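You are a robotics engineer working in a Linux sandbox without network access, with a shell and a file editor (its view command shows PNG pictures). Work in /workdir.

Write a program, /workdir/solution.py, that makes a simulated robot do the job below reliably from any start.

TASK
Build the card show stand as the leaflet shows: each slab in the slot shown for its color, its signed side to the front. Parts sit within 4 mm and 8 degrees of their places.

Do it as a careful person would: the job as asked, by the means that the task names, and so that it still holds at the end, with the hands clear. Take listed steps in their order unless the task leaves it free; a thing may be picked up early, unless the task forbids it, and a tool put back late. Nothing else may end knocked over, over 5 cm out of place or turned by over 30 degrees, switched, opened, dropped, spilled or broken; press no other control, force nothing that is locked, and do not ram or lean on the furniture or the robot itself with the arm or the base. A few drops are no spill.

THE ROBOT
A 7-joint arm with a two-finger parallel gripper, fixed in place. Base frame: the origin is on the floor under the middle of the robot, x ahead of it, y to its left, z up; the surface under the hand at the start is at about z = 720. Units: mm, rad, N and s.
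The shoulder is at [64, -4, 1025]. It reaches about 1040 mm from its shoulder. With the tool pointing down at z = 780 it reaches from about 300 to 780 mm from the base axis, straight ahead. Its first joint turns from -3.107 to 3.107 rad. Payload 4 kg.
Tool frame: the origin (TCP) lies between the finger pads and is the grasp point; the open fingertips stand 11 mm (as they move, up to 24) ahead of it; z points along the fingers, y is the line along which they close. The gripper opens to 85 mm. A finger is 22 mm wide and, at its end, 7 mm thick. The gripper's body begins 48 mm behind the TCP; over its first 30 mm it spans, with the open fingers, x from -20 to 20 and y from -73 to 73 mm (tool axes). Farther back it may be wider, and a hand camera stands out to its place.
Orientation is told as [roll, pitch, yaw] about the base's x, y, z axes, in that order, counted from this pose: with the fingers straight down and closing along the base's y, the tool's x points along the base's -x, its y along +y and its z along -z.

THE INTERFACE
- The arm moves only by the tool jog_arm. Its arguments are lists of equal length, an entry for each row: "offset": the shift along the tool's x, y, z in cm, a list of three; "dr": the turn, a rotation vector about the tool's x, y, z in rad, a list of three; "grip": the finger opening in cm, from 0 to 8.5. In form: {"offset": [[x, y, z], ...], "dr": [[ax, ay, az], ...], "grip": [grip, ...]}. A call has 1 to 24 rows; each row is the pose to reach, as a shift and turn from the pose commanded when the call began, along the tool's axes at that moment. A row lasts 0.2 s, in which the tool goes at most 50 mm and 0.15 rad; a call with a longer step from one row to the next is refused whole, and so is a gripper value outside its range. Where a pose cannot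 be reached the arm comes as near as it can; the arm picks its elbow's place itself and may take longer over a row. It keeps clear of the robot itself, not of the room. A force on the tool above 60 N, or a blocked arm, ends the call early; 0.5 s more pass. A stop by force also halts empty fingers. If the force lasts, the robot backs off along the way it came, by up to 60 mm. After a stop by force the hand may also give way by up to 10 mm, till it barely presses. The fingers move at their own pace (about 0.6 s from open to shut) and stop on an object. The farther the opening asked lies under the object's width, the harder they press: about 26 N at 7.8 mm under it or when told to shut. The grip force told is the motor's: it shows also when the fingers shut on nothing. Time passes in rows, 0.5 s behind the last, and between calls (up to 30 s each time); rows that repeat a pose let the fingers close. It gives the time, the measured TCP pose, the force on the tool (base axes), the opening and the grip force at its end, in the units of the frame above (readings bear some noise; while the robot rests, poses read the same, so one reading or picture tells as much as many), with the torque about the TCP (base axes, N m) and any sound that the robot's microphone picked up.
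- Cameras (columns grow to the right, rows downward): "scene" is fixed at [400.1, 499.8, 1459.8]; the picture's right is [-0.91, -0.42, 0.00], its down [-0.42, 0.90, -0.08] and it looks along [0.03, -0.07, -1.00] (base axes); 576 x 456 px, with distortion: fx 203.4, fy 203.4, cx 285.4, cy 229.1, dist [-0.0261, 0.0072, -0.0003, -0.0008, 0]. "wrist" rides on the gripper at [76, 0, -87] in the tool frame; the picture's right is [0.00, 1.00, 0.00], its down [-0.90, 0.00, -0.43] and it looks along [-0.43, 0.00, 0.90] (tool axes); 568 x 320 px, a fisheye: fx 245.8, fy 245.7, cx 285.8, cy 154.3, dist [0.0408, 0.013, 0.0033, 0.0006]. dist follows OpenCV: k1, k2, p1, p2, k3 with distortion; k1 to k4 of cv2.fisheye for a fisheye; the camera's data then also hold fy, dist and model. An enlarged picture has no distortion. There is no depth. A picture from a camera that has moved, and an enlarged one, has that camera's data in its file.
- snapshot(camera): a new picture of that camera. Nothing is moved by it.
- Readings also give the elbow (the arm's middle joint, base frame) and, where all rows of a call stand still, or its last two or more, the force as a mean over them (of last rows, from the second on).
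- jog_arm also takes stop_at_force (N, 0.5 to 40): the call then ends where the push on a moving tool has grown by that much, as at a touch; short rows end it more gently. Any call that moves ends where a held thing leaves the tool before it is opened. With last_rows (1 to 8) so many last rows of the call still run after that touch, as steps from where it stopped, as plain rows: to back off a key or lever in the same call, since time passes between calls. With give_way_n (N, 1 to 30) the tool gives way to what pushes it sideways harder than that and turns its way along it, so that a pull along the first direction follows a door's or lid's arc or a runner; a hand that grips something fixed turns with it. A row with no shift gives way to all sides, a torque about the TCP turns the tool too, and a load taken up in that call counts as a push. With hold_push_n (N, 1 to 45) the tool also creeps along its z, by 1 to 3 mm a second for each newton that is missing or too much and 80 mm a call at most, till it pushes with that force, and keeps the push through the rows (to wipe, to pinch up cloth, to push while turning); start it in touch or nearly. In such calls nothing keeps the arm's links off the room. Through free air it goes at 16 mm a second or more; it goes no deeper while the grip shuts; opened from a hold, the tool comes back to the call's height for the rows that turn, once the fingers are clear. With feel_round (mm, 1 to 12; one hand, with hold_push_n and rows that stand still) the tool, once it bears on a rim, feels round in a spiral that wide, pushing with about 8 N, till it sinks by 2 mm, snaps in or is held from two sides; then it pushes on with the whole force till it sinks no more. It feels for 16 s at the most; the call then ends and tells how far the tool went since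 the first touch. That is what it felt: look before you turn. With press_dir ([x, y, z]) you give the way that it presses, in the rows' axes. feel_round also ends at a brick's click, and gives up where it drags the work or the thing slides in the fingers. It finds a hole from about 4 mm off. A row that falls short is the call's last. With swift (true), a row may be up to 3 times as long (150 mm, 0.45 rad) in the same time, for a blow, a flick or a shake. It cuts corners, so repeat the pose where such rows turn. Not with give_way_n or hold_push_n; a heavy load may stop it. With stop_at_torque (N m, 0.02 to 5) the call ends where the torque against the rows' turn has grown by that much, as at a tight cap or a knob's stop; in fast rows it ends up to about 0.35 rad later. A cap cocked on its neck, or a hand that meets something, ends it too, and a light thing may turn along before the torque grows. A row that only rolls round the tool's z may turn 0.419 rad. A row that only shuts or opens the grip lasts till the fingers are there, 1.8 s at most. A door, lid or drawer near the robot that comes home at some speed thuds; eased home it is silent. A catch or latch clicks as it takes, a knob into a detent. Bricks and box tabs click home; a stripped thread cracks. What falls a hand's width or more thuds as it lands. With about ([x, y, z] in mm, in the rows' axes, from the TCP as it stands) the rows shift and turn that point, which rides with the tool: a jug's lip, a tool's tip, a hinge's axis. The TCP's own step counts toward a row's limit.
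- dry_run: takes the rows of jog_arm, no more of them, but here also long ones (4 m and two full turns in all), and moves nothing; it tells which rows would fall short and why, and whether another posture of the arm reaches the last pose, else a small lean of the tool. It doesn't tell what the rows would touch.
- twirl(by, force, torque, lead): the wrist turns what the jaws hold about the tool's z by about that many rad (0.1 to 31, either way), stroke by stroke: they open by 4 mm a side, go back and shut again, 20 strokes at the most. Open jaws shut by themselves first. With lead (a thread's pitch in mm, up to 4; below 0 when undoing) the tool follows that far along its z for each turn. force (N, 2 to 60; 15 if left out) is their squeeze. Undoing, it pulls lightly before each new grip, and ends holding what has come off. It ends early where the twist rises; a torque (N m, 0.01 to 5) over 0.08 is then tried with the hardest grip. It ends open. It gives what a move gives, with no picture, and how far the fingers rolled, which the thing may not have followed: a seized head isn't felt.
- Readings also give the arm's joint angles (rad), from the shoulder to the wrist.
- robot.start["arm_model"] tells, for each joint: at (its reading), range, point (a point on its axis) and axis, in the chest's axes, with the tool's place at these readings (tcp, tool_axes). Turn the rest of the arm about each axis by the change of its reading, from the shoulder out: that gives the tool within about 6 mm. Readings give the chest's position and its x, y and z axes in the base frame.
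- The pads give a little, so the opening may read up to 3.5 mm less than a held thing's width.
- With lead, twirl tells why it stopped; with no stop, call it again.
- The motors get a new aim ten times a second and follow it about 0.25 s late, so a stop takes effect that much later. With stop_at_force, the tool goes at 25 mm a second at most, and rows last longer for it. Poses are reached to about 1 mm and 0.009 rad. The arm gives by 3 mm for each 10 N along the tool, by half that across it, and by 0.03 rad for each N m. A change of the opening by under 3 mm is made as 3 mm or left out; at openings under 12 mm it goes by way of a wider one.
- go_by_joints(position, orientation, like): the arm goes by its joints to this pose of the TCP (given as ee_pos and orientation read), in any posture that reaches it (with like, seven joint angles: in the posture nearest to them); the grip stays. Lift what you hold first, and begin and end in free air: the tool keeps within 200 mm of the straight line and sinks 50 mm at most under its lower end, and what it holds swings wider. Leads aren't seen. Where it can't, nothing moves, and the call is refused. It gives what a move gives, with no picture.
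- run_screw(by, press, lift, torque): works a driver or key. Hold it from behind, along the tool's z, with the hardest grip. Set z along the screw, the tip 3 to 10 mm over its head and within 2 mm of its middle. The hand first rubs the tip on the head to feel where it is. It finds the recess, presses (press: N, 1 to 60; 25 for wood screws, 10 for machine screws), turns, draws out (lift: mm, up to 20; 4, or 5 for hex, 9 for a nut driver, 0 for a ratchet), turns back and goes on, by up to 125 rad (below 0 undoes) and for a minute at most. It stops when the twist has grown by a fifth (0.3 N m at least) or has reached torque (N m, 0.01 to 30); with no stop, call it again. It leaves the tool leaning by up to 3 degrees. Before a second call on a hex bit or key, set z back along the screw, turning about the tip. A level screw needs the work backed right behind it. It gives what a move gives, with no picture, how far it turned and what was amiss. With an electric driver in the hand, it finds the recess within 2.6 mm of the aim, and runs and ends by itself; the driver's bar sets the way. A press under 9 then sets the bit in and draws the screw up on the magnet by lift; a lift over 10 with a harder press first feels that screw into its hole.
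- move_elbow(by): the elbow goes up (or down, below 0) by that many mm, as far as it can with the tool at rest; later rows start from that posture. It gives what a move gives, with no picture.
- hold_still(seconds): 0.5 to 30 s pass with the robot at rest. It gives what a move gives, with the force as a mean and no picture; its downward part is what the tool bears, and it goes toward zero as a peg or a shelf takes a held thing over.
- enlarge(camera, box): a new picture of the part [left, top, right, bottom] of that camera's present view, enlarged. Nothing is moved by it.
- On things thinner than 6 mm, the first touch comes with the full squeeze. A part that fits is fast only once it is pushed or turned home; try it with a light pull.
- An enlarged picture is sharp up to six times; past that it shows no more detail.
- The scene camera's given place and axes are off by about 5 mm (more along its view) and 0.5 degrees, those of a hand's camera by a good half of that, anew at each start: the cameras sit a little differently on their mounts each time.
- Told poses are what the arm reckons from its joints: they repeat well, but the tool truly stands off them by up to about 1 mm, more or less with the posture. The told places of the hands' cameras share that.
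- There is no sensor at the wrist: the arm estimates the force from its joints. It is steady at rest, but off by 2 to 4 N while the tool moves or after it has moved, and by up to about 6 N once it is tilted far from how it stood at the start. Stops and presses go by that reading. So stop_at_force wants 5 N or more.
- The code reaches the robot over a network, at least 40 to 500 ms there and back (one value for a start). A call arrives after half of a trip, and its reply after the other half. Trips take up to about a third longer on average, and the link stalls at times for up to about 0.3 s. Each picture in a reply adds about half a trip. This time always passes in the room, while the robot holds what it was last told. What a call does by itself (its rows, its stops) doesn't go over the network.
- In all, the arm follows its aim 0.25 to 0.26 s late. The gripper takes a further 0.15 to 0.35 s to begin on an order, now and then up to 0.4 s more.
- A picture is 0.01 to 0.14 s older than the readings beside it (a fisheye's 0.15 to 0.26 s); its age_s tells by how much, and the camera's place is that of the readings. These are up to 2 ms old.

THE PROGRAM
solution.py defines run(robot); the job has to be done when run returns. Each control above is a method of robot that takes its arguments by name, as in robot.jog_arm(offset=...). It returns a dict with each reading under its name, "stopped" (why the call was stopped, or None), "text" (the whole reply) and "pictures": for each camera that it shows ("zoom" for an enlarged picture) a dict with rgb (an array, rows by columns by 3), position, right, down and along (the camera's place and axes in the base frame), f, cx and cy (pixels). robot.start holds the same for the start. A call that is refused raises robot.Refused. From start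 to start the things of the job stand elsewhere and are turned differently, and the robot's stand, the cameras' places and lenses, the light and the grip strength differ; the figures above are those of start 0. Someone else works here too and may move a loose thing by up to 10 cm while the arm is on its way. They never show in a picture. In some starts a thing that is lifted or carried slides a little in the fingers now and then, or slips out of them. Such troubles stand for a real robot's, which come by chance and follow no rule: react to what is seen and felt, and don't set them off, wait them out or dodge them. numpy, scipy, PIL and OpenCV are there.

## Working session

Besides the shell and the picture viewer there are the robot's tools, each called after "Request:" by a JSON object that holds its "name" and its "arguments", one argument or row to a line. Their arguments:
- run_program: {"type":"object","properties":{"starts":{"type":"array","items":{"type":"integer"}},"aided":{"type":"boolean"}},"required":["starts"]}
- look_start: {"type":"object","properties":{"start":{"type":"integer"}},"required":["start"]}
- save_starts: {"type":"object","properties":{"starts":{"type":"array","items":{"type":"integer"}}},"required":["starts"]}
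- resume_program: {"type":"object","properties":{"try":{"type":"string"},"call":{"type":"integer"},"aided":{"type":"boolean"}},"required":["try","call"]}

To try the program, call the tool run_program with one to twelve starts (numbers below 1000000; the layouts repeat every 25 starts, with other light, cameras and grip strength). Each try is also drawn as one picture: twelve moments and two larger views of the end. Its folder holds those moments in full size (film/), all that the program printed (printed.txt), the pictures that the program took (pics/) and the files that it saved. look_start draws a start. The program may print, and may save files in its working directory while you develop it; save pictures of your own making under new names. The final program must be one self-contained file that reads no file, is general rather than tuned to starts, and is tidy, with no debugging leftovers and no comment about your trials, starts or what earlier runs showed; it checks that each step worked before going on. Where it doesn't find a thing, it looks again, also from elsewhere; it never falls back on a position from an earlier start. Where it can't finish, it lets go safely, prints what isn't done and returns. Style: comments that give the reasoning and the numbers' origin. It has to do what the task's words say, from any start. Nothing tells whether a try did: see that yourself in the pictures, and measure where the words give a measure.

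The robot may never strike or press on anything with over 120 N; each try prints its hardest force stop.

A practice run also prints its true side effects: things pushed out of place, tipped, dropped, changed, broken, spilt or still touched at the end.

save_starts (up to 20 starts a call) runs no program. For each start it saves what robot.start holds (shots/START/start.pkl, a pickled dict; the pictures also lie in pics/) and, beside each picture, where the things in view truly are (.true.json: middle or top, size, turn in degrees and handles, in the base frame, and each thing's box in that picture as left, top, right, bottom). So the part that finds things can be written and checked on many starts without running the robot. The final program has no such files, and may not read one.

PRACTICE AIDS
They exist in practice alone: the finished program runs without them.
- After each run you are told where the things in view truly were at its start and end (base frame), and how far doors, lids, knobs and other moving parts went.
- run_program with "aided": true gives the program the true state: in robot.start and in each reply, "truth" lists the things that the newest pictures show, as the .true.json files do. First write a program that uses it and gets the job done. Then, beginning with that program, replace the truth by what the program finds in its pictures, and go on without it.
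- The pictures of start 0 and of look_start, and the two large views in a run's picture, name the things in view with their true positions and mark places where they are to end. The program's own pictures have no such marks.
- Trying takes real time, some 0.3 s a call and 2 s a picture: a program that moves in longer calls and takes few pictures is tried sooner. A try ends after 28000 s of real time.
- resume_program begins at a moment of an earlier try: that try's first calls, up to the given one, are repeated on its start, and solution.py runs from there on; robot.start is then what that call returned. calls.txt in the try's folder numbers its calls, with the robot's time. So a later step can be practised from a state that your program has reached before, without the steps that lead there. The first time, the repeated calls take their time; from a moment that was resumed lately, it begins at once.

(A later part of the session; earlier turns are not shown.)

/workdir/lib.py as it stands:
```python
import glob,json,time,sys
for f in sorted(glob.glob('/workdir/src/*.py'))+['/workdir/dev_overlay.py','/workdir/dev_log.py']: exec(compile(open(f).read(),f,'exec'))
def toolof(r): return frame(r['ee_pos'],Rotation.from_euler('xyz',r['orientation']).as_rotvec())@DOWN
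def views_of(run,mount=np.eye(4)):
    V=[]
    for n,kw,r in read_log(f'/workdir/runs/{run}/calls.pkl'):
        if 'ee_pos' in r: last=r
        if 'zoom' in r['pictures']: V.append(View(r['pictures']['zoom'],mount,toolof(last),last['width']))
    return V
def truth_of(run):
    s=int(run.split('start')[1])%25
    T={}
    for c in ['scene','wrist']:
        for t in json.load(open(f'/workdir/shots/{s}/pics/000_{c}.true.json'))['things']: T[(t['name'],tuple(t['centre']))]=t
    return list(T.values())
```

```bash
cd /workdir && sed -n 1,380p src/f_build.py
```

```text
# ----------------------------------------------------------------------------
# Keeping track of where everything is
# ----------------------------------------------------------------------------
WIDE = (126, 0, 445, 319)         # the largest square of the hand camera's picture


def camera_at(eye, yaw, tilt):
    """The tool's pose that brings the camera there."""
    tool = tool_at((0, 0, 0), yaw, tilt)
    return shifted(tool, eye - put(tool, CAMERA_AT))


def facing(point, distance, yaw, tilt):
    """The tool's pose that has a point in the middle of the picture's free upper part."""
    sight = tool_at((0, 0, 0), yaw, tilt)[:3, :3] @ unit(np.array([-0.17, 0, 1]))
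    return camera_at(point - sight * distance, yaw, tilt)


def best_fit(*fits):
    return max(fits, key=lambda f: f[1])


def leanings(shape, pose):
    """Where a part that stands in a slot may be: a slab may lean by 0.1 rad either way."""
    if shape.kind != "slab" or not upright(pose):
        return [pose]
    return [frame(pose[:3, 3], Z * heading(pose[:3, 0])) @ frame(turn=X * a)
            for a in np.linspace(-0.1, 0.1, 9)]


class Bench:
    """The arm and the things round it, with all the looking that they take."""

    def __init__(self, robot):
        self.arm = Arm(robot)
        self.base, self.parts = kit()
        self.rack, self.foam = Part("rack", rack_shape()), Part("foam", foam_shape())
        self.held, self.grasp = None, None
        self.calibrated = False

    def known(self, *leaving_out):
        """All things whose place is known, but for the one in the hand."""
        return [part for part in [self.base, self.rack, self.foam] + self.parts
                if part.pose is not None and part is not self.held and part not in leaving_out]

    def room(self, *leaving_out):
        return sum((part.solid() for part in self.known(*leaving_out)), Solid())

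    def load(self):
        """The held part in the tool's axes."""
        return self.held.shape.solid.at(inv(self.grasp)) if self.held else Solid()

    def tip(self):
        """The point that leads the way, in the tool's axes."""
        return put(inv(self.grasp), self.held.shape.tip) if self.held else fingertip(self.arm.opening)

    def hiding(self, view, *leaving_out):
        return self.room(*leaving_out) + self.load().at(view.tool)

    def stand(self):
        """The wooden parts that are built so far, and their shape as a whole."""
        members = [p for p in [self.base] + self.parts if p.built and p.shape.kind != "slab"]
        return members, assembly([(p.shape, inv(self.base.pose) @ p.pose) for p in members])

    def move_stand(self, pose):
        move = pose @ inv(self.base.pose)
        for part in [self.base] + [p for p in self.parts if p.built]:
            part.pose = move @ part.pose

    def cross_to(self, goal):
        """Goes up and across to over a pose. Returns the way down to it."""
        arm, tip = self.arm, self.tip()
        moving = hand(arm.width if self.held else arm.opening) + self.load()
        ways = route(arm.aim, goal, moving, tip, self.room(), arm.joints)
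        if not arm.can_go(*ways):
            # The posture is changed over the finished stand's top (1002), by more than the tool may sink.
            bearing = heading(arm.aim[:3, 3])
            hub = tool_at((380 * np.cos(bearing), 380 * np.sin(bearing), 1080), bearing + np.pi) @ frame(-tip)
            arm.go(*route(arm.aim, hub, moving, tip, self.room(), arm.joints))
            arm.untwist()
            ways = route(arm.aim, goal, moving, tip, self.room(), arm.joints)
            if not arm.can_go(*ways):
                raise Trouble("a pose is out of reach")
        arm.go(*ways[:2])
        arm.raise_elbow()
        return ways[2]

    def travel(self, goal):
        self.arm.go(self.cross_to(within_reach(goal, self.tip(), 1)))

    # --- looking round -------------------------------------------------------
    def sweep(self, bearings, side):
        """Pictures of the table within reach, from above everything on it (leaflet: 985)."""
        if abs(bearings[-1] - np.degrees(heading(self.arm.pose[:3, 3]))) < np.ptp(bearings) / 2:
            bearings = bearings[::-1]
        views = []
        for bearing in np.radians(bearings):
            eye = np.array([620 * np.cos(bearing), 620 * np.sin(bearing), 1185])
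            self.travel(camera_at(eye, bearing + np.pi + side * np.pi / 2, 0.2))
            views.append(self.arm.look(box=WIDE))
        if self.arm.gain is None:
            self.arm.gain = np.median([view.balance() for view in views], axis=0)
        for view in views:
            view.gain = self.arm.gain
        return views

    def viewpoints(self, points, count, room, normal=None):
        """Tool poses that see these points from different sides, each as freely as can be.

        With a normal, the points are on a plate, either face of which is to be seen.
        """
        middle, options = points.mean(0), []
        for yaw, tilt, far in itertools.product(np.arange(16) * np.pi / 8,
                                                (-0.5, -0.15, 0.17, 0.5, 0.85, 1.1), (300, 400)):
            tool = facing(middle, far, yaw, tilt)
            sight = unit(middle - put(tool, CAMERA_AT))
            squareness = 1 if normal is None else abs(sight @ normal)
            if squareness > 0.4 and strain(tool) < np.inf and hand(FULL_OPEN).at(tool).gap(room) >= 30:
                hidden = room.hides(put(tool, CAMERA_AT), points).mean()
                options.append((strain(tool) + 1.5 * hidden + far / 500 - min(squareness, 0.65), sight, tool))
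        chosen = []
        while options and len(chosen) < count:
            chosen.append(min(options, key=lambda o: o[0] - min(
                [0.7] + [norm(o[1] - other[1]) for other in chosen])))
            options = [o for o in options if norm(o[1] - chosen[-1][1]) > 0.25]
        return [tool for _, _, tool in chosen]

    def look_from(self, tool, points):
        self.arm.opening = FULL_OPEN
        self.travel(tool)
        return self.arm.look((points[:, None] + 30 * np.array([X, Y, -X, -Y])).reshape(-1, 3))

    def views_round(self, points, count, room):
        tools = sorted(self.viewpoints(points, count, room), key=lambda tool: posture(tool)[2])
        return [self.look_from(tool, points) for tool in tools]

    def find_stand(self, views):
        """Finds the base, with what is built on it. Returns whether it was found."""
        if self.base.pose is None:
            found = find(views, self.base.shape, Solid())
            self.base.pose = found[0] if found else None
            return bool(found)
        members, stand = self.stand()
        others = self.room(*members)
        pose = fit(views, stand, self.base.pose, resting(3, 0.02, 0.2), others, reach=4)[0]
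        good, total = borne_out(views, stand, pose, others)
        found = [pose] if good > 0.6 * total else find(views, stand, Solid(), 1, pose[:3, 3])
        if found:
            self.move_stand(found[0])
        return bool(found)

    def calibrate(self):
        """Finds how the hand camera really sits, from the base's edges seen from six sides.

        Its told pose is out by some 3 mm and 0.3 degrees, far more than the joints' play.
        """
        base, views, poses = self.base, [], []
        first = np.sign(posture(self.arm.pose)[2])
        for turn, tilt in ((2.2, 0.2), (1.1, 0.2), (0, -0.25), (0, 0.55), (-1.1, 0.0), (-2.2, 0.2)):
            middle = base.pose[:3, 3]
            self.travel(facing(middle, 340, heading(middle) + np.pi + first * turn, tilt))
            view = self.arm.look(base.solid().dots())
            pose = climb(view, base.shape, base.pose, resting(12, 0.06, 0))[0]
            pose, mark = fit([view], base.shape, pose, [4, 4, 4, 0.01, 0.01, 0.02])
            if mark < 0.7:
                raise Trouble("the base is not where it was")
            views.append(view)
            poses.append(pose)
        seen = [Sighting(view, base.shape, pose, Solid(), 1.0) for view, pose in zip(views, poses)]

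        def misses(values):
            mount, pose = frame(values[:3], values[3:6]), base.pose @ frame(values[6:9], values[9:12])
            return np.concatenate([s.misses(pose, shifted(s.view.pose @ mount, slack))
                                   for s, slack in zip(seen, values[12:].reshape(-1, 3))])

        # Unknowns: the mount, the base's pose, and the arm's own error at each view.
        prior = np.r_[[4] * 3, [0.01] * 3, 6, 6, 1.5, 0.002, 0.002, 0.03, [0.25] * 3 * len(views)]
        values = np.zeros(len(prior))
        for tolerance in (30, 3, 0.7):
            values = solve(misses, seen, prior, values, tolerance)
        if np.abs(values[12:]).max() > 1.5 or np.median(np.abs(misses(values))) > 0.3:
            raise Trouble("the views of the base do not agree")
        self.arm.mount = self.arm.mount @ frame(values[:3], values[3:6])
        base.pose = base.pose @ frame(values[6:9], values[9:12])
        self.calibrated = True

    def forget(self, part):
        part.pose, part.built = None, False

    def check_parts(self, views):
        """Forgets the places of those things that the pictures do not show there."""
        for part in self.known(self.base):
            shape, others = part.shape, self.room(part)
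            poses = leanings(shape, part.pose) if part.built else [part.pose]
            pose = best_fit(*(fit(views, shape, pose, resting(0.5 if part.built else 1.5, 0.01, 0.2), others)
                              for pose in poses))[0]
            good, total = borne_out(views, shape, pose, others, False)
            if total > 25 and good < 0.45 * total:
                self.forget(part)
            elif shape.kind == "slab" and total > 25:
                part.pose = pose

    def find_standing(self, views):
        """Looks for missing parts that stand as in the kit, and for the blocks that bear them."""
        lost = [part for part in self.parts if part.pose is None]
        for shape in dict.fromkeys(part.shape for part in lost):
            alike = [part for part in lost if part.shape is shape]
            # The nearer one first: it would be in the way of the other.
            found = find(views, shape, self.room(), len(alike))
            for part, pose in zip(alike, sorted(found, key=lambda pose: norm(pose[:2, 3]))):
                part.pose, part.side_known = pose, shape.kind != "slab"
        for tray in (self.rack, self.foam):
            places = [part.pose[:3, 3] for part in self.parts if part.pose is not None and not part.built
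                      and (part.shape.kind == "slab") == (tray is self.rack)]
            if tray.pose is None:
                found = find(views, tray.shape, self.room(), 1, np.median(places, 0) if places else None)
                tray.pose = found[0] if found else None

    def find_fallen(self, part, views, around):
        """Looks for a part that may lie in any way: first in these views, then from close by."""
        shape, room, wrong = part.shape, self.room(), Solid()
        alike = sum((p.solid() for p in self.known() if p.shape.colour == shape.colour), Solid())
        holes = sum((Solid(p.shape.holes).at(p.pose) for p in self.known()), Solid())
        for _ in range(2):
            pose, mark = hunt(views, shape, room + wrong, alike, holes, around, 450)
            if mark < 0.2:
                return
            close = self.views_round(shape.solid.at(pose).dots()[::8], 4, room)
            middle = put(pose, shape.core)
            pose, mark = hunt(close, shape, room, alike, holes, middle, 160)
            if mark > 0.5:
                part.pose, part.side_known = pose, shape.kind != "slab"
                return self.read_label(part, close)
            wrong += Solid([(frame(middle), (50, 50, 25))])

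    def read_label(self, part, views):
        """Names a slab's pose so that its signed side is -y, if the views tell."""
        if part.pose is not None and not part.side_known:
            votes = sum(signed_side(view, part.shape, part.pose, self.room(part)) for view in views)
            part.side_known = votes != 0
            if votes < 0:
                part.pose = part.pose @ frame(turn=Z * np.pi)

    def look_for_label(self, part):
        """Looks at a slab's faces, to learn which is signed; the other slabs are read on the way."""
        def cap(slab):
            return put(slab.pose, slab.shape.core + np.outer([-26, 0, 26], X) - Z * 5)

        if part.pose is None or part.side_known:
            return
        for tool in self.viewpoints(cap(part), 3, self.room(part), part.pose[:3, 1]):
            unread = [slab for slab in self.known() if not slab.side_known
                      and norm(slab.pose[:3, 3] - part.pose[:3, 3]) < 200]
            view = self.look_from(tool, np.vstack([cap(slab) for slab in unread]))
            for slab in unread:
                self.read_label(slab, [view])
            if part.side_known:
                return

    def note_built(self, part):
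        """Counts a part as built if it sits in its joint, the right way round."""
        if part.pose is not None and part.side_known and all(p.built for p in part.needs):
            for turn in part.seat.turns:
                off = part.offset(part.pose @ turn)
                if norm(off[:3, 3]) < 3 and norm(turn_of(off)) < 0.14:
                    part.pose, part.built = part.pose @ turn, True

    def survey(self, around):
        """Finds the stand and all parts; where one is missing, looks again from elsewhere.

        around: where a missing part is most likely to be.
        """
        views, stand_found = [], False
        self.arm.opening = FULL_OPEN
        for bearings, side in ((np.arange(0, 76, 15), 1), (np.arange(-22, 100, 15), -1)):
            views += self.sweep(bearings, side)
            if not stand_found:
                stand_found = self.find_stand(views)
                if not stand_found:
                    continue
                if not self.calibrated:
                    self.calibrate()
                for view in views:
                    view.pose = view.tool @ self.arm.mount
                self.check_parts(views)
            self.find_standing(views)
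            for part in self.parts:
                if part.pose is None and (around is not None or side < 0):
                    self.find_fallen(part, views, self.base.pose[:3, 3] if around is None else around)
            if all(part.pose is not None for part in self.parts):
                break
        if not stand_found:
            raise Trouble("the base is not to be seen")
        for part in self.parts:
            self.look_for_label(part)
            self.note_built(part)

    # --- looking closely -----------------------------------------------------
    def see_loose(self, part):
        """Measures a part that is about to be picked up. Returns whether it had shifted."""
        shape, before = part.shape, part.pose
        view, others, prior = self.arm.look(part.solid().dots()), self.room(part), resting(2.5, 0.05, 0.3)
        pose, mark = fit([view], shape, before, prior, others, reach=3.0)
        if mark < 0.92:
            near = [climb(view, shape, before, resting(12, 0.2, 0), others)[0]]
            pose, mark = best_fit((pose, mark), *(fit([view], shape, guess, prior, others)
                                                  for guess in near + leanings(shape, before)))
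        if mark < 0.6:
            self.forget(part)
            raise Trouble(f"the {part.name} is not where it was")
        part.pose = pose
        return stride(before, pose, 5.0, 0.07) > 1

    def see_stand(self, view):
        """Measures the stand anew: the arm's reckoning changes a little with its posture."""
        members, stand = self.stand()
        others, pose = self.hiding(view, *members), self.base.pose
        if len(visible(view, stand, pose, others)[0]) < 20:
            return
        pose, mark = fit([view], stand, pose, resting(1.5, 0.008, 0.4), others)
        if mark < 0.7:
            near = climb(view, stand, self.base.pose, resting(15, 0.1, 0), others)[0]
            pose, mark = best_fit((pose, mark), fit([view], stand, near, resting(2, 0.02), others))
        if mark < 0.55:
            raise Trouble("the stand is not where it was")
        self.move_stand(pose)

    def see_held(self, view):
        """Measures how the part sits in the fingers. Returns whether it has slid.

        Seen end-on, its pitch is hard to tell. But its weight can only draw it downward
        between the pads, so that way is searched first.
        """
        shape, others, pose = self.held.shape, self.room(), view.tool @ inv(self.grasp)
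        pivot = self.grasp @ frame(fingertip(self.arm.width) - Z * 8)
        down = unit(-view.tool[2, :3] * (X + Z))
        tries = []
        for slide in np.arange(0, 28, 1.5):
            prior = [*np.hypot([0.12, 0.3, 0.12], down * (1.5 if slide else 0.3)), 0.001, 0.001, 0.002]
            found, mark = fit([view], shape, shifted(pose, view.tool[:3, :3] @ down * slide),
                              prior, others, pivot, 1.2)
            tries.append((found, mark - 0.04 * (slide > 0) - 0.002 * slide))
            if slide == 0 and mark > 0.88:
                break
        found, mark = best_fit(*tries)
        if mark < 0.7:
            # It may have swivelled, or be held by so little that it leans between the pads.
            loose = [2, 0.3, 2, 0.01, 0.03, 0.002]
            near = [climb(view, shape, start, spread, others, pivot)[0] for start, spread in (
                (pose, [20, 0, 20, 0, 0.3, 0]), (found, [3, 0, 5, 0.06, 0.08, 0]), (pose, [2, 0, 2, 0, 0.8, 0]))]
            free, better = best_fit(*(fit([view], shape, guess, loose, others, pivot) for guess in near))
            if better > mark + 0.1:
                found, mark = free, better - 0.1
        if mark < 0.55:
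            raise Trouble(f"the {self.held.name} is not in the hand as it was")
        self.grasp = inv(found) @ view.tool
        return stride(pose, found, 2.0, 0.02) > 1

    def see_joint(self, seat, *more_points):
        """One picture of the held part and its seat, so that the camera's errors cancel.

        Returns whether either had shifted.
        """
        before, carrier = seat.pose(), seat.carrier
        around = put(before, self.held.shape.tip + Z * seat.depth) + 55 * np.array([X, Y, -X, -Y])
        view = self.arm.look(np.vstack([put(self.arm.pose, self.load().dots()), around, *more_points]))
        slid = self.see_held(view)
        if carrier.built:
            self.see_stand(view)
        if carrier is not self.base and seat.depth:
            prior = resting(0.4, 0.003, 0.3) if carrier.built else resting(1.5, 0.01, 0.3)
            carrier.pose = fit([view], carrier.shape, carrier.pose, prior, self.hiding(view, carrier),
                               reach=1.5 if carrier.built else 2.5)[0]
        return slid or stride(before, seat.pose(), 3.0, 0.02) > 1

    def see_built(self, part, view):
        """Measures a part in the stand. Returns its pose, and the mark that the view gives it."""
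        shape, target, others = part.shape, part.seat.pose(), self.room(part)
```

```bash
cd /workdir && sed -n 381,740p src/f_build.py
```

```text
        pivot, lean = frame(shape.tip), 0.02 if shape.kind == "post" else 0.1
        pose, mark = best_fit(*(fit([view], shape, guess, [0.7, 0.5, 0.5, 0.015, 0.005, 0.01], others, pivot, 2.0)
                                for guess in leanings(shape, target)))
        if mark < 0.75:
            near = climb(view, shape, shifted(target, Z * 8), [2, 2, 12, 1.5 * lean, 0.06, 0.02],
                         others, pivot)[0]
            high, better = fit([view], shape, near, [0.7, 0.7, 4, lean, 0.02, 0.01], others, pivot)
            if better > mark + 0.1:
                return high, better
        return pose, mark


# ----------------------------------------------------------------------------
# The job
# ----------------------------------------------------------------------------
# Where a blocked part is tried next, along and across its joint, in mm.
PECKS = ((0, 0), (0, 0), (0.9, 0), (-0.9, 0), (0, 0.9), (0, -0.9), (1.8, 0), (-1.8, 0))
ATTEMPTS = 8              # grips on one part; turning a fallen one round takes up to three
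TROUBLES = 25


class Builder(Bench):
    def __init__(self, robot):
        super().__init__(robot)
        self.failed = []          # tool poses at which a grip did not work out
        self.setbacks = 0         # with the present grip

    def in_the_way(self, part, seat):
        """The loose parts that take up a seat's room."""
        solid = part.shape.solid.at(seat.pose())
        return [other for other in self.parts if other in self.known(part) and not other.built
                and solid.gap(other.solid(), LEAST_GAP) < LEAST_GAP]

    def seat_lists(self, part, to_stand=True):
        """Where a part can go, best first: in the stand, or where it can be taken anew."""
        shape = part.shape

        def free(seats):
            return [seat for seat in seats if not self.in_the_way(part, seat)]

        def plain(*turns):
            tops = [top for top in (self.foam, self.base) if top.pose is not None]
            return plain_seats(shape, [frame(turn=t * np.pi / 2) for t in turns], tops, self.room(part))

        if to_stand and part.side_known and all(p.built for p in part.needs):
            yield free([part.seat])
        if shape.kind == "slab" and self.rack.pose is not None:
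            yield free([Seat(self.rack, frame((x, y, -RACK_DEEP)), spins(2), RACK_DEEP) for x, y in RACK_SLOTS])
        yield plain(*{"slab": [X, -X], "post": [X], "rail": [0 * X]}[shape.kind])
        if shape.kind == "rail":
            yield plain(Y, -Y)        # stood on its end, it can be laid down on any side

    def pick(self, part):
        """Grips a part and lifts it clear. Where it has been moved meanwhile, the grip is planned anew."""
        arm = self.arm
        part.attempts += 1
        for _ in range(4):
            grip = plan_grip(part, self.seat_lists(part), self.room(part), self.failed)
            if grip is None:
                self.push(part)
                raise Trouble(f"the {part.name} could not be gripped where it was")
            self.failed.append(part.pose @ grip.grasp)
            arm.opening = grip.opening
            self.travel(straight(part.pose @ grip.grasp, fingertip(grip.opening), grip.approach)(1))
            outside, gripped = arm.aim, False
            try:
                gripped = not self.see_loose(part) and self.close_on(part, grip)
            finally:
                if not gripped:
                    arm.grip(grip.opening)
                    arm.feel(line(arm.aim, outside), 25)
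            self.failed.pop()
            if gripped:
                break
        else:
            raise Trouble(f"the {part.name} keeps shifting")
        # The pads centre the part and square it; the rest of its pose stays as it was seen.
        slip = inv(grip.grasp) @ inv(part.pose) @ arm.pose
        self.grasp = grip.grasp @ frame(slip[:3, 3] * (X + Z), turn_of(slip) * Y)
        self.held, self.setbacks, part.built = part, 0, False
        for shift in grip.shifts:
            if not arm.feel(line(arm.aim, shifted(arm.aim, shift)), 18):
                raise Trouble(f"the {part.name} does not come out")

    def close_on(self, part, grip):
        """Feels its way round the part and grips it. False if a last look shows it has shifted."""
        arm, tip = self.arm, fingertip(grip.opening)
        for start, end in ((1, 0.2), (0.2, 0)):
            way = straight(part.pose @ grip.grasp, tip, grip.approach)
            arm.go(line(arm.aim, way(start)))
            arm.settle(tip, put(way(start), tip))
            # A touch in the last 2 mm is with what the part lies on.
            if not arm.feel(stretch(way, start, end), 12) and norm(put(arm.pose, tip) - put(way(0), tip)) > 2:
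                raise Trouble(f"the fingers met something on the way to the {part.name}")
            if end and self.see_loose(part):
                return False
        arm.settle(tip, put(way(0), tip))
        arm.grip(0)
        if not -3.5 < arm.width - width_of(part.shape, grip.grasp) < 1.5:
            raise Trouble(f"the fingers missed the {part.name}")
        return True

    def push(self, part):
        """Pushes a fallen part to where it may be gripped. Gives the part up if that can't be done."""
        arm, in_hole = self.arm, part.shape.kind != "rail" and upright(part.pose)
        plan = None if in_hole else plan_push(part, self.room(part), self.failed)
        if plan is None:
            part.attempts = ATTEMPTS
            return
        first, last = plan
        self.failed.append(first)
        arm.opening, above = 0, shifted(first, Z * 30)
        self.travel(above)
        self.forget(part)
        arm.feel(line(arm.aim, first), 7, step=3.0)
        behind = arm.aim
        arm.feel(line(behind, last @ inv(first) @ behind), 10)
        arm.go(line(arm.aim, shifted(behind, Z * LEAST_GAP)))

    def best_placing(self):
        part = self.held
        for seats in self.seat_lists(part, self.setbacks < 2):
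            placing = cheapest(placings(part, seats, self.grasp, self.room()))[1]
            if placing:
                return placing
        self.setbacks += 3
        raise Trouble(f"the {part.name} can't be put in as it is held")

    def carry(self):
        """Brings the held part over its seat, with a look from above before coming down."""
        arm = self.arm
        for _ in range(5):
            placing = self.best_placing()
            self.cross_to(placing.pose(-40) @ self.grasp)
            if self.see_joint(placing.seat, placing.seat.carrier.solid().dots()):
                continue
            hover, tip = placing.pose(-HOVER) @ self.grasp, self.tip()
            rise = put(arm.aim, tip)[2] - put(hover, tip)[2]
            way = column(hover, tip, rise)
            arm.go(line(arm.aim, way(1)), stretch(way, 1, 25 / rise))
            # Should the part have slid since, it touches early.
            if arm.feel(stretch(way, 25 / rise, 0), 10):
                return placing
            arm.go(column(arm.aim, tip, 25))
        raise Trouble(f"the {self.held.name} keeps shifting")

    def insert(self, placing):
        """Feels the part into its seat; where it bears on the rim, looks and tries again.

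        Returns False if the part or the seat has shifted so that the way needs planning anew.
        """
        arm, tip = self.arm, self.held.shape.tip
        for peck in PECKS:
            if self.see_joint(placing.seat):
                return False
            aside = placing.seat.pose()[:3, :2] @ peck
            over, inside = shifted(placing.pose(-2.5), aside), placing.pose(placing.depth)
            arm.go(line(arm.aim, over @ self.grasp))
            arm.settle(self.tip(), put(over, tip))
            # On a plain top it goes on until it touches.
            way = put(inside, tip) + aside - put(over, tip) - Z * 6 * (not placing.depth)
            start = arm.aim
            arm.feel(line(start, shifted(start, way)), 7, step=2.0)
            self.check_grip()
            if put(arm.pose, self.tip())[2] < put(inside, tip)[2] + max(0.45 * placing.depth, 2):
                return True
            arm.go(line(arm.aim, shifted(start, Z * (HOVER - 2.5))))
        raise Trouble(f"the {self.held.name} does not go in")

    def check_grip(self):
        if self.arm.width < width_of(self.held.shape, self.grasp) - 3.5:
            raise Trouble(f"the {self.held.name} slipped out of the fingers")

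    def release(self, placing):
        arm, part = self.arm, self.held
        drift = (arm.pose - placing.pose(placing.depth) @ self.grasp)[:3, 3] * (X + Y)
        parting = shifted(placing.parting(self.grasp), drift)
        arm.grip(placing.opening)
        self.held, part.pose = None, placing.seat.pose()
        if placing.seat is not part.seat:
            part.pose = part.pose @ placing.spin
        if placing.guided:
            arm.follow(samples(line(arm.aim, parting), 4.0, 0.03)[1:])
        arm.go(column(arm.aim, self.tip(), LOOK_RISE))

    def deliver(self):
        """Puts the held part in the stand, or else down where it can be taken in a better way."""
        part = self.held
        for _ in range(4):
            placing = self.carry()
            if self.insert(placing):
                break
        else:
            raise Trouble(f"the {part.name} keeps shifting")
        self.release(placing)
        if placing.seat is part.seat:
            view = self.arm.look(part.solid().dots())
            self.see_stand(view)
            part.pose, mark = self.see_built(part, view)
            self.note_built(part)
            if mark < 0.55 or not part.built:
                self.forget(part)
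                raise Trouble(f"the {part.name} is not in its place")

    def set_down(self):
        """Lowers what the fingers hold, however it sits there, on a free top, and lets go."""
        arm, room = self.arm, self.room()
        spots = [put(top.pose, (x, y, 0)) for top in (self.foam, self.base) if top.pose is not None
                 for x in (-60, 0, 60) for y in (-40, 0, 40)]
        tools = [tool_at(spot + Z * 90, yaw) for spot in spots for yaw in np.arange(8) * np.pi / 4]
        moving = hand(FULL_OPEN) + self.load()
        # The most room round the hand and the part's foot, at the least strain.
        tool = min(tools, key=lambda t: strain(t) - min(
            room.distance(t[:3, 3] - Z * np.array([[0], [30]])).min(),
            moving.at(shifted(t, Z * 70)).gap(room, 60)) / 30)
        self.travel(shifted(tool, Z * 110))
        arm.feel(column(arm.aim, fingertip(0), tool[2, 3] - 64 - arm.aim[2, 3]), 7, step=4.0)
        arm.grip(arm.width + 20)

    def straighten(self, part):
        """Stands a leaning slab upright: the parted fingers take its top and guide it over the slot."""
        arm, room, opened = self.arm, self.room(part), hand(STRADDLE)
        tip, target = fingertip(STRADDLE), part.seat.pose()
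        top = Z * (SLAB_HIGH - 7)
        lean = put(part.pose, top) - put(target, top)

        def work_out(first, last):
            return squeeze(room, (line(first, last), opened), (column(first, tip, 110), opened),
                           (column(last, tip, 110), opened)), (first, last)

        options = []
        for yaw, tilt, roll in itertools.product((0, np.pi), np.arange(-3, 4) / 5, (0, 0.09, -0.09, 0.17, 0.25)):
            tool = target @ frame(top, X * roll) @ tool_at((0, 0, 0), yaw, tilt) @ frame(-tip)
            # It rests on the finger toward which it leans, 2.75 mm off their middle.
            first, last = shifted(tool, lean), shifted(tool, -1.8 * unit(lean))
            options.append((abs(tilt) + 2 * abs(roll) + strain(first, last),
                            functools.partial(work_out, first, last)))
        poses = cheapest(options)[1]
        if poses is None:
            self.forget(part)
            raise Trouble(f"the {part.name} leans and can't be reached")
        arm.opening, way = STRADDLE, column(poses[0], tip, 20)
        self.travel(way(1))
        arm.settle(tip, put(way(1), tip))
        if arm.feel(stretch(way, 1, 0), 8):
            arm.follow(samples(line(arm.aim, poses[1]), 2.0, 0.03)[1:], rest=4)
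        arm.go(column(arm.aim, tip, LOOK_RISE))

    def inspect(self):
        """Looks the finished stand over. Returns the slabs that lean by over 1.7 degrees.

        That much puts a slab's top 4 mm and its middle 2 mm off its place.
        """
        slabs = [part for part in self.parts if part.shape.kind == "slab"]
        caps = np.vstack([put(part.seat.pose(), part.shape.core + np.outer([-40, 0, 40], X)) for part in slabs])
        seen = {part: [] for part in slabs}
        for view in self.views_round(caps + Z * 16, 2, self.room()):
            self.see_stand(view)
            for part in slabs:
                pose, mark = self.see_built(part, view)
                seen[part].append((part.offset(pose), mark))
        for part in slabs:
            off, mark = best_fit(*seen[part])
            part.pose, part.built = part.seat.pose() @ off, False
            self.note_built(part)
            if mark < 0.55 or not part.built:
                self.forget(part)
                raise Trouble(f"the {part.name} is not in its place")
        return [part for part in slabs if norm(turn_of(part.offset())[:2]) > 0.03]

    def recover(self):
        """Gets clear after a step that did not work out. Returns where things may have fallen.

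        Returns None where the part is still well held and another try is due.
        """
        arm, part = self.arm, self.held
        around = put(arm.pose, self.tip())
        arm.read(arm.call("hold_still", seconds=1.0))
        if part and arm.width < 2:
            self.held = None
            self.forget(part)
        arm.feel(column(arm.aim, self.tip(), 40), 25, step=10.0)
        if self.held:
            self.setbacks += 1
            if self.setbacks < 4 and arm.width > width_of(part.shape, self.grasp) - 3.5:
                return None
            self.set_down()
            around, self.held = put(arm.pose, self.tip()), None
            self.forget(part)
        arm.go(column(arm.aim, self.tip(), max(1000 - arm.aim[2, 3], 0)))
        return around

    def next_part(self):
        """The leaflet's next part, or what lies in its place; a later one where it can't be had."""
        for part in self.parts:
            if not part.built and part.pose is not None and all(p.built for p in part.needs):
                part = (self.in_the_way(part, part.seat) + [part])[0]
                if part.attempts < ATTEMPTS:
                    return part
        return None

    def work(self):
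        """Builds on until all is done or a step does not work out."""
        while self.held or self.next_part():
            if not self.held:
                part = self.next_part()
                self.look_for_label(part)
                self.pick(part)
            self.deliver()
        if all(part.built for part in self.parts):
            for _ in range(4):
                leaning = self.inspect()
                if not leaning:
                    return []
                for part in leaning:
                    self.straighten(part)
            return leaning
        return [part for part in self.parts if not part.built]

    def build(self):
        """Returns the parts that are not in their places."""
        troubled = False
        for _ in range(TROUBLES):
            try:
                around = self.recover() if troubled else None
                if not self.held:
                    self.survey(around)
                return self.work()
            except Trouble as trouble:
                print(f"Trying again: {trouble}.")
                troubled = True
        return [part for part in self.parts if not part.built] or self.parts

    def leave(self):
        """Lets go of anything still held and lifts the hand clear."""
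        if self.held:
            self.set_down()
            self.held = None
        self.arm.go(column(self.arm.aim, self.tip(), max(1080 - self.arm.aim[2, 3], 0)))


def run(robot):
    builder = Builder(robot)
    missing = builder.build()
    try:
        builder.leave()
    except Trouble as trouble:
        print(f"The hand may not be clear: {trouble}.")
    if missing:
        print("Not done:", ", ".join(part.name for part in missing))
    else:
        print("The stand is built.")
```

```bash
cd /workdir && cat dev_drop.py dev_log.py dev_trace.py | head -150; cat t32.py; sed -n 1,60p t27.py
```

```text
_carry=Builder.carry
def carry(self):
    if not hasattr(self,'rng'):
        self.rng=np.random.default_rng(int(abs(self.arm.robot.start['pictures']['wrist']['position'][0])*10)+int(abs(self.arm.robot.start['pictures']['scene']['position'][1])*1000))
        self.todrop={self.parts[self.rng.integers(0,6)],self.parts[self.rng.integers(6,12)]}
    part=self.held; arm=self.arm
    if part not in self.todrop: return _carry(self)
    self.todrop.remove(part); placing=self.best_placing()
    ways=route(arm.aim,placing.pose(-HOVER)@self.grasp,hand(arm.width)+self.load(),self.tip(),self.room(),arm.joints)
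    poses=[pose for way in ways if stride(way(0),way(1),0.02,1e-4)>1 for pose in samples(way,40.0,0.14,eased=True)[1:]]
    k=int(self.rng.integers(1,len(poses)-1))
    if k>12: arm.follow(poses[:k-10],rest=0); poses=poses[k-10:]; k=10
    P=poses[:k+1]+[poses[k]]*4; steps=inv(arm.aim)@np.array(P); w=(arm.width+8)/10
    arm.read(arm.robot.jog_arm(offset=(steps[:,:3,3]/10).tolist(),dr=[turn_of(s).tolist() for s in steps],grip=[0]*(k-1)+[min(w,8.5)]*(len(P)-k+1)))
    arm.aim=arm.pose
    _say('DROP',part.name,np.round(put(poses[k],self.tip())),loud=True)
    arm.grip(0)
    raise Trouble("injected drop")
Builder.carry=carry
import pickle, time as _time
np.set_printoptions(precision=2,suppress=True,linewidth=160)
class Logged:
    """dev: records all calls"""
    def __init__(s,robot):
        s.r=robot; s.start=robot.start; s.Refused=robot.Refused; s.f=open('calls.pkl','wb'); s.n=0; s.truth=robot.start.get('truth'); s.last=dict(robot.start); s.last.setdefault('time',0); s.put('start',{},robot.start)
    def put(s,name,kw,rep):
        rep=dict(rep); pics={}
        for k,p in rep.get('pictures',{}).items():
            p=dict(p); p['rgb']=cv2.imencode('.png',p['rgb'])[1].tobytes(); pics[k]=p
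        rep['pictures']=pics
        pickle.dump((name,kw,rep),s.f); s.f.flush()
    def __getattr__(s,name):
        def call(**kw):
            rep=getattr(s.r,name)(**kw); s.n+=1; s.put(name,kw,rep); s.lastreply=rep
            if rep.get('truth'): s.truth=rep['truth']
            if 'ee_pos' in rep: s.last=rep
            return rep
        return call
def read_log(path):
    out=[]
    with open(path,'rb') as f:
        while True:
            try: name,kw,rep=pickle.load(f)
            except EOFError: return out
            for p in rep['pictures'].values(): p['rgb']=cv2.imdecode(np.frombuffer(p['rgb'],np.uint8),1)
            out.append((name,kw,rep))
import os,sys,traceback
_robot=None; _depth=[0]; _pic=[0]
_tf=open('trace.txt','w')
def _say(*a,loud=False):
    print('%5.0f #%d'%(_robot.last['time'],_robot.n),*a,flush=True,file=_tf)
    if loud: print('%5.0f #%d'%(_robot.last['time'],_robot.n),*a,flush=True)
_fit=fit; _fits=[]
def fit(views,shape,pose,prior,others=Solid(),pivot=None,reach=2.5):
    r=_fit(views,shape,pose,prior,others,pivot,reach)
    if len(views)==1: _fits.append((views[0],shape,r[0],others,r[1],pose))
    return r
def _dump(tag):
    seen={}
    for v,sh,p,o,m,p0 in sorted(_fits,key=lambda f:f[4]): seen.setdefault(id(v),(v,{}))[1][sh.kind+sh.colour]=(sh,p,o)
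    for v,d in seen.values():
        im=bgr(v)
        for sh,p,o in d.values(): draw_fit(im,v,sh,p,o)
        cv2.putText(im,'%d %s'%(_robot.n,tag),(4,560),0,.6,(255,255,255),2)
        cv2.imwrite('ov_%03d_%s.jpg'%(_robot.n,tag),im)
def _rel(a,b):
    d=inv(a)@b; return '%s %s'%(np.round(d[:3,3],1),np.round(turn_of(d)*1000).astype(int))
def _wrap(cls,name,after=None,pics=False):
    if not hasattr(cls,name): return
    f=getattr(cls,name)
    def g(self,*a,**k):
        if pics: _fits.clear()
        pre=dict(grasp=getattr(self,'grasp',None),base=self.base.pose if hasattr(self,'base') else None,pose=getattr(a[0],'pose',None) if a else None,t=_time.process_time(),held=self.held,n=len(_fits))
        try: r=f(self,*a,**k)
        except Trouble as e:
            if not getattr(e,'told',0): _say('TROUBLE in',name,e,_marks(),'w',_robot.last['width'],'F',_robot.last['force'],(_robot.last['stopped'] or '')[:40],loud=True); e.told=1
            if pics: _dump(name)
            raise
        if after:
            t=after(self,r,pre,*a)
            if t: _say(name,t,_marks() if pics else '','cpu %.0f'%(_time.process_time()-pre['t']))
        if pics: _dump(name)
        return r
    setattr(cls,name,g)
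def _marks():
    d={}
    for f in _fits: d[f[1].kind[0]+f[1].colour[:2]]=max(d.get(f[1].kind[0]+f[1].colour[:2],0),round(float(f[4]),2))
    return ' '.join('%s:%.2f'%kv for kv in d.items())
def _pp(q): return '%s:%s'%(q.name[:2]+q.shape.kind[0],None if q.pose is None else '%.0f,%.0f,%.0f/%.0f/%.0f%s'%(*put(q.pose,q.shape.middle),np.degrees(heading(q.pose[:3,0])),np.degrees(np.arccos(min(1,q.pose[2,2]))),'' if q.side_known else '?'))
def _state(s,tag):
    pickle.dump(dict(n=_robot.n,mount=s.arm.mount,gain=s.arm.gain,grasp=s.grasp,held=s.held and s.held.name,poses={p.name:(p.pose,p.built) for p in [s.base,s.rack,s.foam]+s.parts}),open('state_%03d_%s.pkl'%(_robot.n,tag),'wb'))
def _prewrap(name):
    f=getattr(Builder,name)
    def g(self,*a,**k): _state(self,name); return f(self,*a,**k)
    setattr(Builder,name,g)
for _n in ('pick','carry','find_fallen','see_joint','survey','inspect','see_loose'): _prewrap(_n)
_wrap(Builder,'calibrate',lambda s,r,p:'%s base %s %.1f'%(np.round(s.arm.mount[:3,3],1),s.base.pose[:3,3],np.degrees(heading(s.base.pose[:3,0]))),True)
_wrap(Builder,'survey',lambda s,r,p,*a:' '.join(_pp(q) for q in [s.rack,s.foam]+s.parts if not q.built))
_wrap(Builder,'check_parts',lambda s,r,p,*a:'lost: '+', '.join(q.name for q in [s.rack,s.foam]+s.parts if q.pose is None))
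_wrap(Builder,'find_standing',lambda s,r,p,*a:'lost: '+', '.join(q.name for q in [s.rack,s.foam]+s.parts if q.pose is None))
_wrap(Builder,'find_fallen',lambda s,r,p,part,*a:_pp(part))
_wrap(Builder,'look_for_label',lambda s,r,p,part,*a:_fits and ' '.join(_pp(q) for q in s.parts[6:] if not q.built),True)
_cg=Arm.can_go
def can_go(self,*w):
    r=_cg(self,*w)
    if not r or _robot.n<3: _say('  can_go',r,_robot.lastreply['text'][:170],np.array(self.joints))
    return r
Arm.can_go=can_go
_wrap(Builder,'see_loose',lambda s,r,p,part,*a:part.name+' '+_rel(p['pose'],part.pose),True)
_wrap(Builder,'see_joint',lambda s,r,p,*a:'held %s stand %s'%(_rel(np.eye(4),p['grasp']@inv(s.grasp)),_rel(p['base'],s.base.pose)),True)
_wrap(Builder,'see_built',lambda s,r,p,part,*a:'%s %s'%(part.name,_rel(part.seat.pose(),r[0])),True)
_wrap(Builder,'pick',lambda s,r,p,part,*a:'%s w %.1f at %s tool z %s q %s'%(part.name,s.arm.width,np.round(put(s.grasp,fingertip(s.arm.width))),s.grasp[:3,2],np.array(posture(s.arm.pose))))
_wrap(Builder,'carry',lambda s,r,p,*a:'to %s roll %.2f/%.2f depth %.1f down %.2f q %s j %s'%('stand' if r.seat is s.held.seat else r.seat.carrier.name+'!',r.roll,r.last_roll,r.depth,-s.arm.pose[2,2],np.array(posture(s.arm.pose)),np.array(s.arm.joints)[[2,5,6]]))
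_wrap(Builder,'insert',lambda s,r,p,pl,*a:'%s off %s F %s %s'%(r,np.round(put(inv(pl.pose(pl.depth))@s.arm.pose@inv(s.grasp),pl.shape.tip)-pl.shape.tip,1),s.arm.force,(s.arm.stopped or '')[:20]))
_wrap(Builder,'push',lambda s,r,p,part,*a:'%s to %s F %s'%(part.name,s.arm.pose[:3,3],s.arm.force))
_wrap(Builder,'straighten',lambda s,r,p,part,*a:part.name)
_wrap(Builder,'set_down',lambda s,r,p,*a:'at %s'%s.arm.pose[:3,3])
_wrap(Builder,'inspect',lambda s,r,p,*a:' '.join('%s:%.0f'%(q.name[:3],1000*turn_of(q.offset())[0]) for q in s.parts[6:]))
for _n in ('release','deliver','recover'): _wrap(Builder,_n)
_hunt=hunt
def hunt(views,shape,*a):
    p,m=_hunt(views,shape,*a); _say('  hunt',shape.kind,shape.colour,None if p is None else (put(p,shape.middle),p[:3,2]),'%.2f'%m)
    if p is not None:
        ims=[bgr(v) for v in views[:12]]
        for im,v in zip(ims,views): draw_solid(im,v.pixels,shape.solid.at(p))
        cv2.imwrite('ov_%03d_hunt.jpg'%_robot.n,np.hstack([cv2.resize(im,(400,400),interpolation=cv2.INTER_AREA) for im in ims]))
    return p,m
_plan_grip=plan_grip
def plan_grip(part,*a):
    t=_time.process_time(); g=_plan_grip(part,*a)
    if g is None: _say('  no grip',part.name,'cpu %.0f'%(_time.process_time()-t),loud=True)
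    elif _time.process_time()-t>4 or not upright(part.pose): _say('  plan',part.name,'open %.0f'%g.opening,g.approach,g.shifts,'down %.2f'%-(part.pose@g.grasp)[2,2],'cpu %.0f'%(_time.process_time()-t))
    return g
_follow=Arm.follow
def follow(self,poses,rest=2,**o):
    ok=_follow(self,poses,rest,**o)
    if not ok: _say('  cut short',(self.stopped or '')[:60],'F',self.force,'w',self.width,_rel(poses[-1],self.pose),[l for l in _robot.last['text'].split('\n') if 'reach' in l or 'ound' in l])
    return ok
Arm.follow=follow
_run=run
def run(robot):
    global _robot
    _robot=Logged(robot); t=_time.time()
    try: _run(_robot)
    except Exception: _say(traceback.format_exc(),loud=True)
    _say('done, real %.0f s, cpu %.0f s'%(_time.time()-t,_time.process_time()),loud=True)

_re=Arm.raise_elbow
def raise_elbow(self):
    e,p=self.elbow,self.pose; _re(self)
exec(open('/workdir/t27.py').read().split("if __name__")[0])
print(np.array(posture(tool_at((400,200,900),2.0,0.3))),elbow_for(tool_at((400,200,900),2.0,0.3)))
for path,k in (('runs/019_start59/state_230_pick.pkl',4),('runs/019_start57/state_445_pick.pkl',9)):
    b,st=load(path); part=b.parts[k]; print(part.name,put(part.pose,part.shape.middle))
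    t=time.time(); r=plan_push(part,b.room(part),[])
    print(r and (put(r[0],fingertip(0)),r[0][:3,2],(r[1]-r[0])[:3,3]),time.time()-t)
exec(open('/workdir/lib.py').read())
class FakeArm: pass
def load(path):
    st=pickle.load(open(path,'rb'))
    b=Builder.__new__(Builder); b.base,b.parts=kit(); b.rack,b.foam=Part('rack',rack_shape()),Part('foam',foam_shape())
    b.held=None;b.grasp=st['grasp'];b.failed=[];b.setbacks=0;b.arm=FakeArm()
    for p in [b.base,b.rack,b.foam]+b.parts:
        p.pose,p.built=st['poses'][p.name]
        if p.name==st['held']: b.held=p
    return b,st
if __name__=='__main__':
  for path in sys.argv[1:]:
    b,st=load(path); print(path)
    for part in b.parts:
        if part.built: continue
        t=time.process_time()
        try: g=plan_grip(part,b.seat_lists(part),b.room(part),[])
        except Trouble as e: print(part.name,e); part.pose=part.seat.pose(); part.built=True; continue
        t1=time.process_time(); b.held,b.grasp=part,g.grasp
        pl=b.best_placing(); t2=time.process_time()
        print('%-18s open %.0f tip %s z %s | %s roll %.2f/%.2f q %s cpu %.1f %.1f'%(part.name,g.opening,np.round(put(g.grasp,fingertip(width_of(part.shape,g.grasp)))),g.grasp[:3,2],pl.seat is part.seat,pl.roll,pl.last_roll,np.array(posture(pl.pose(0)@g.grasp)),t1-t,t2-t1))
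        b.held=None; part.pose=part.seat.pose(); part.built=True
```

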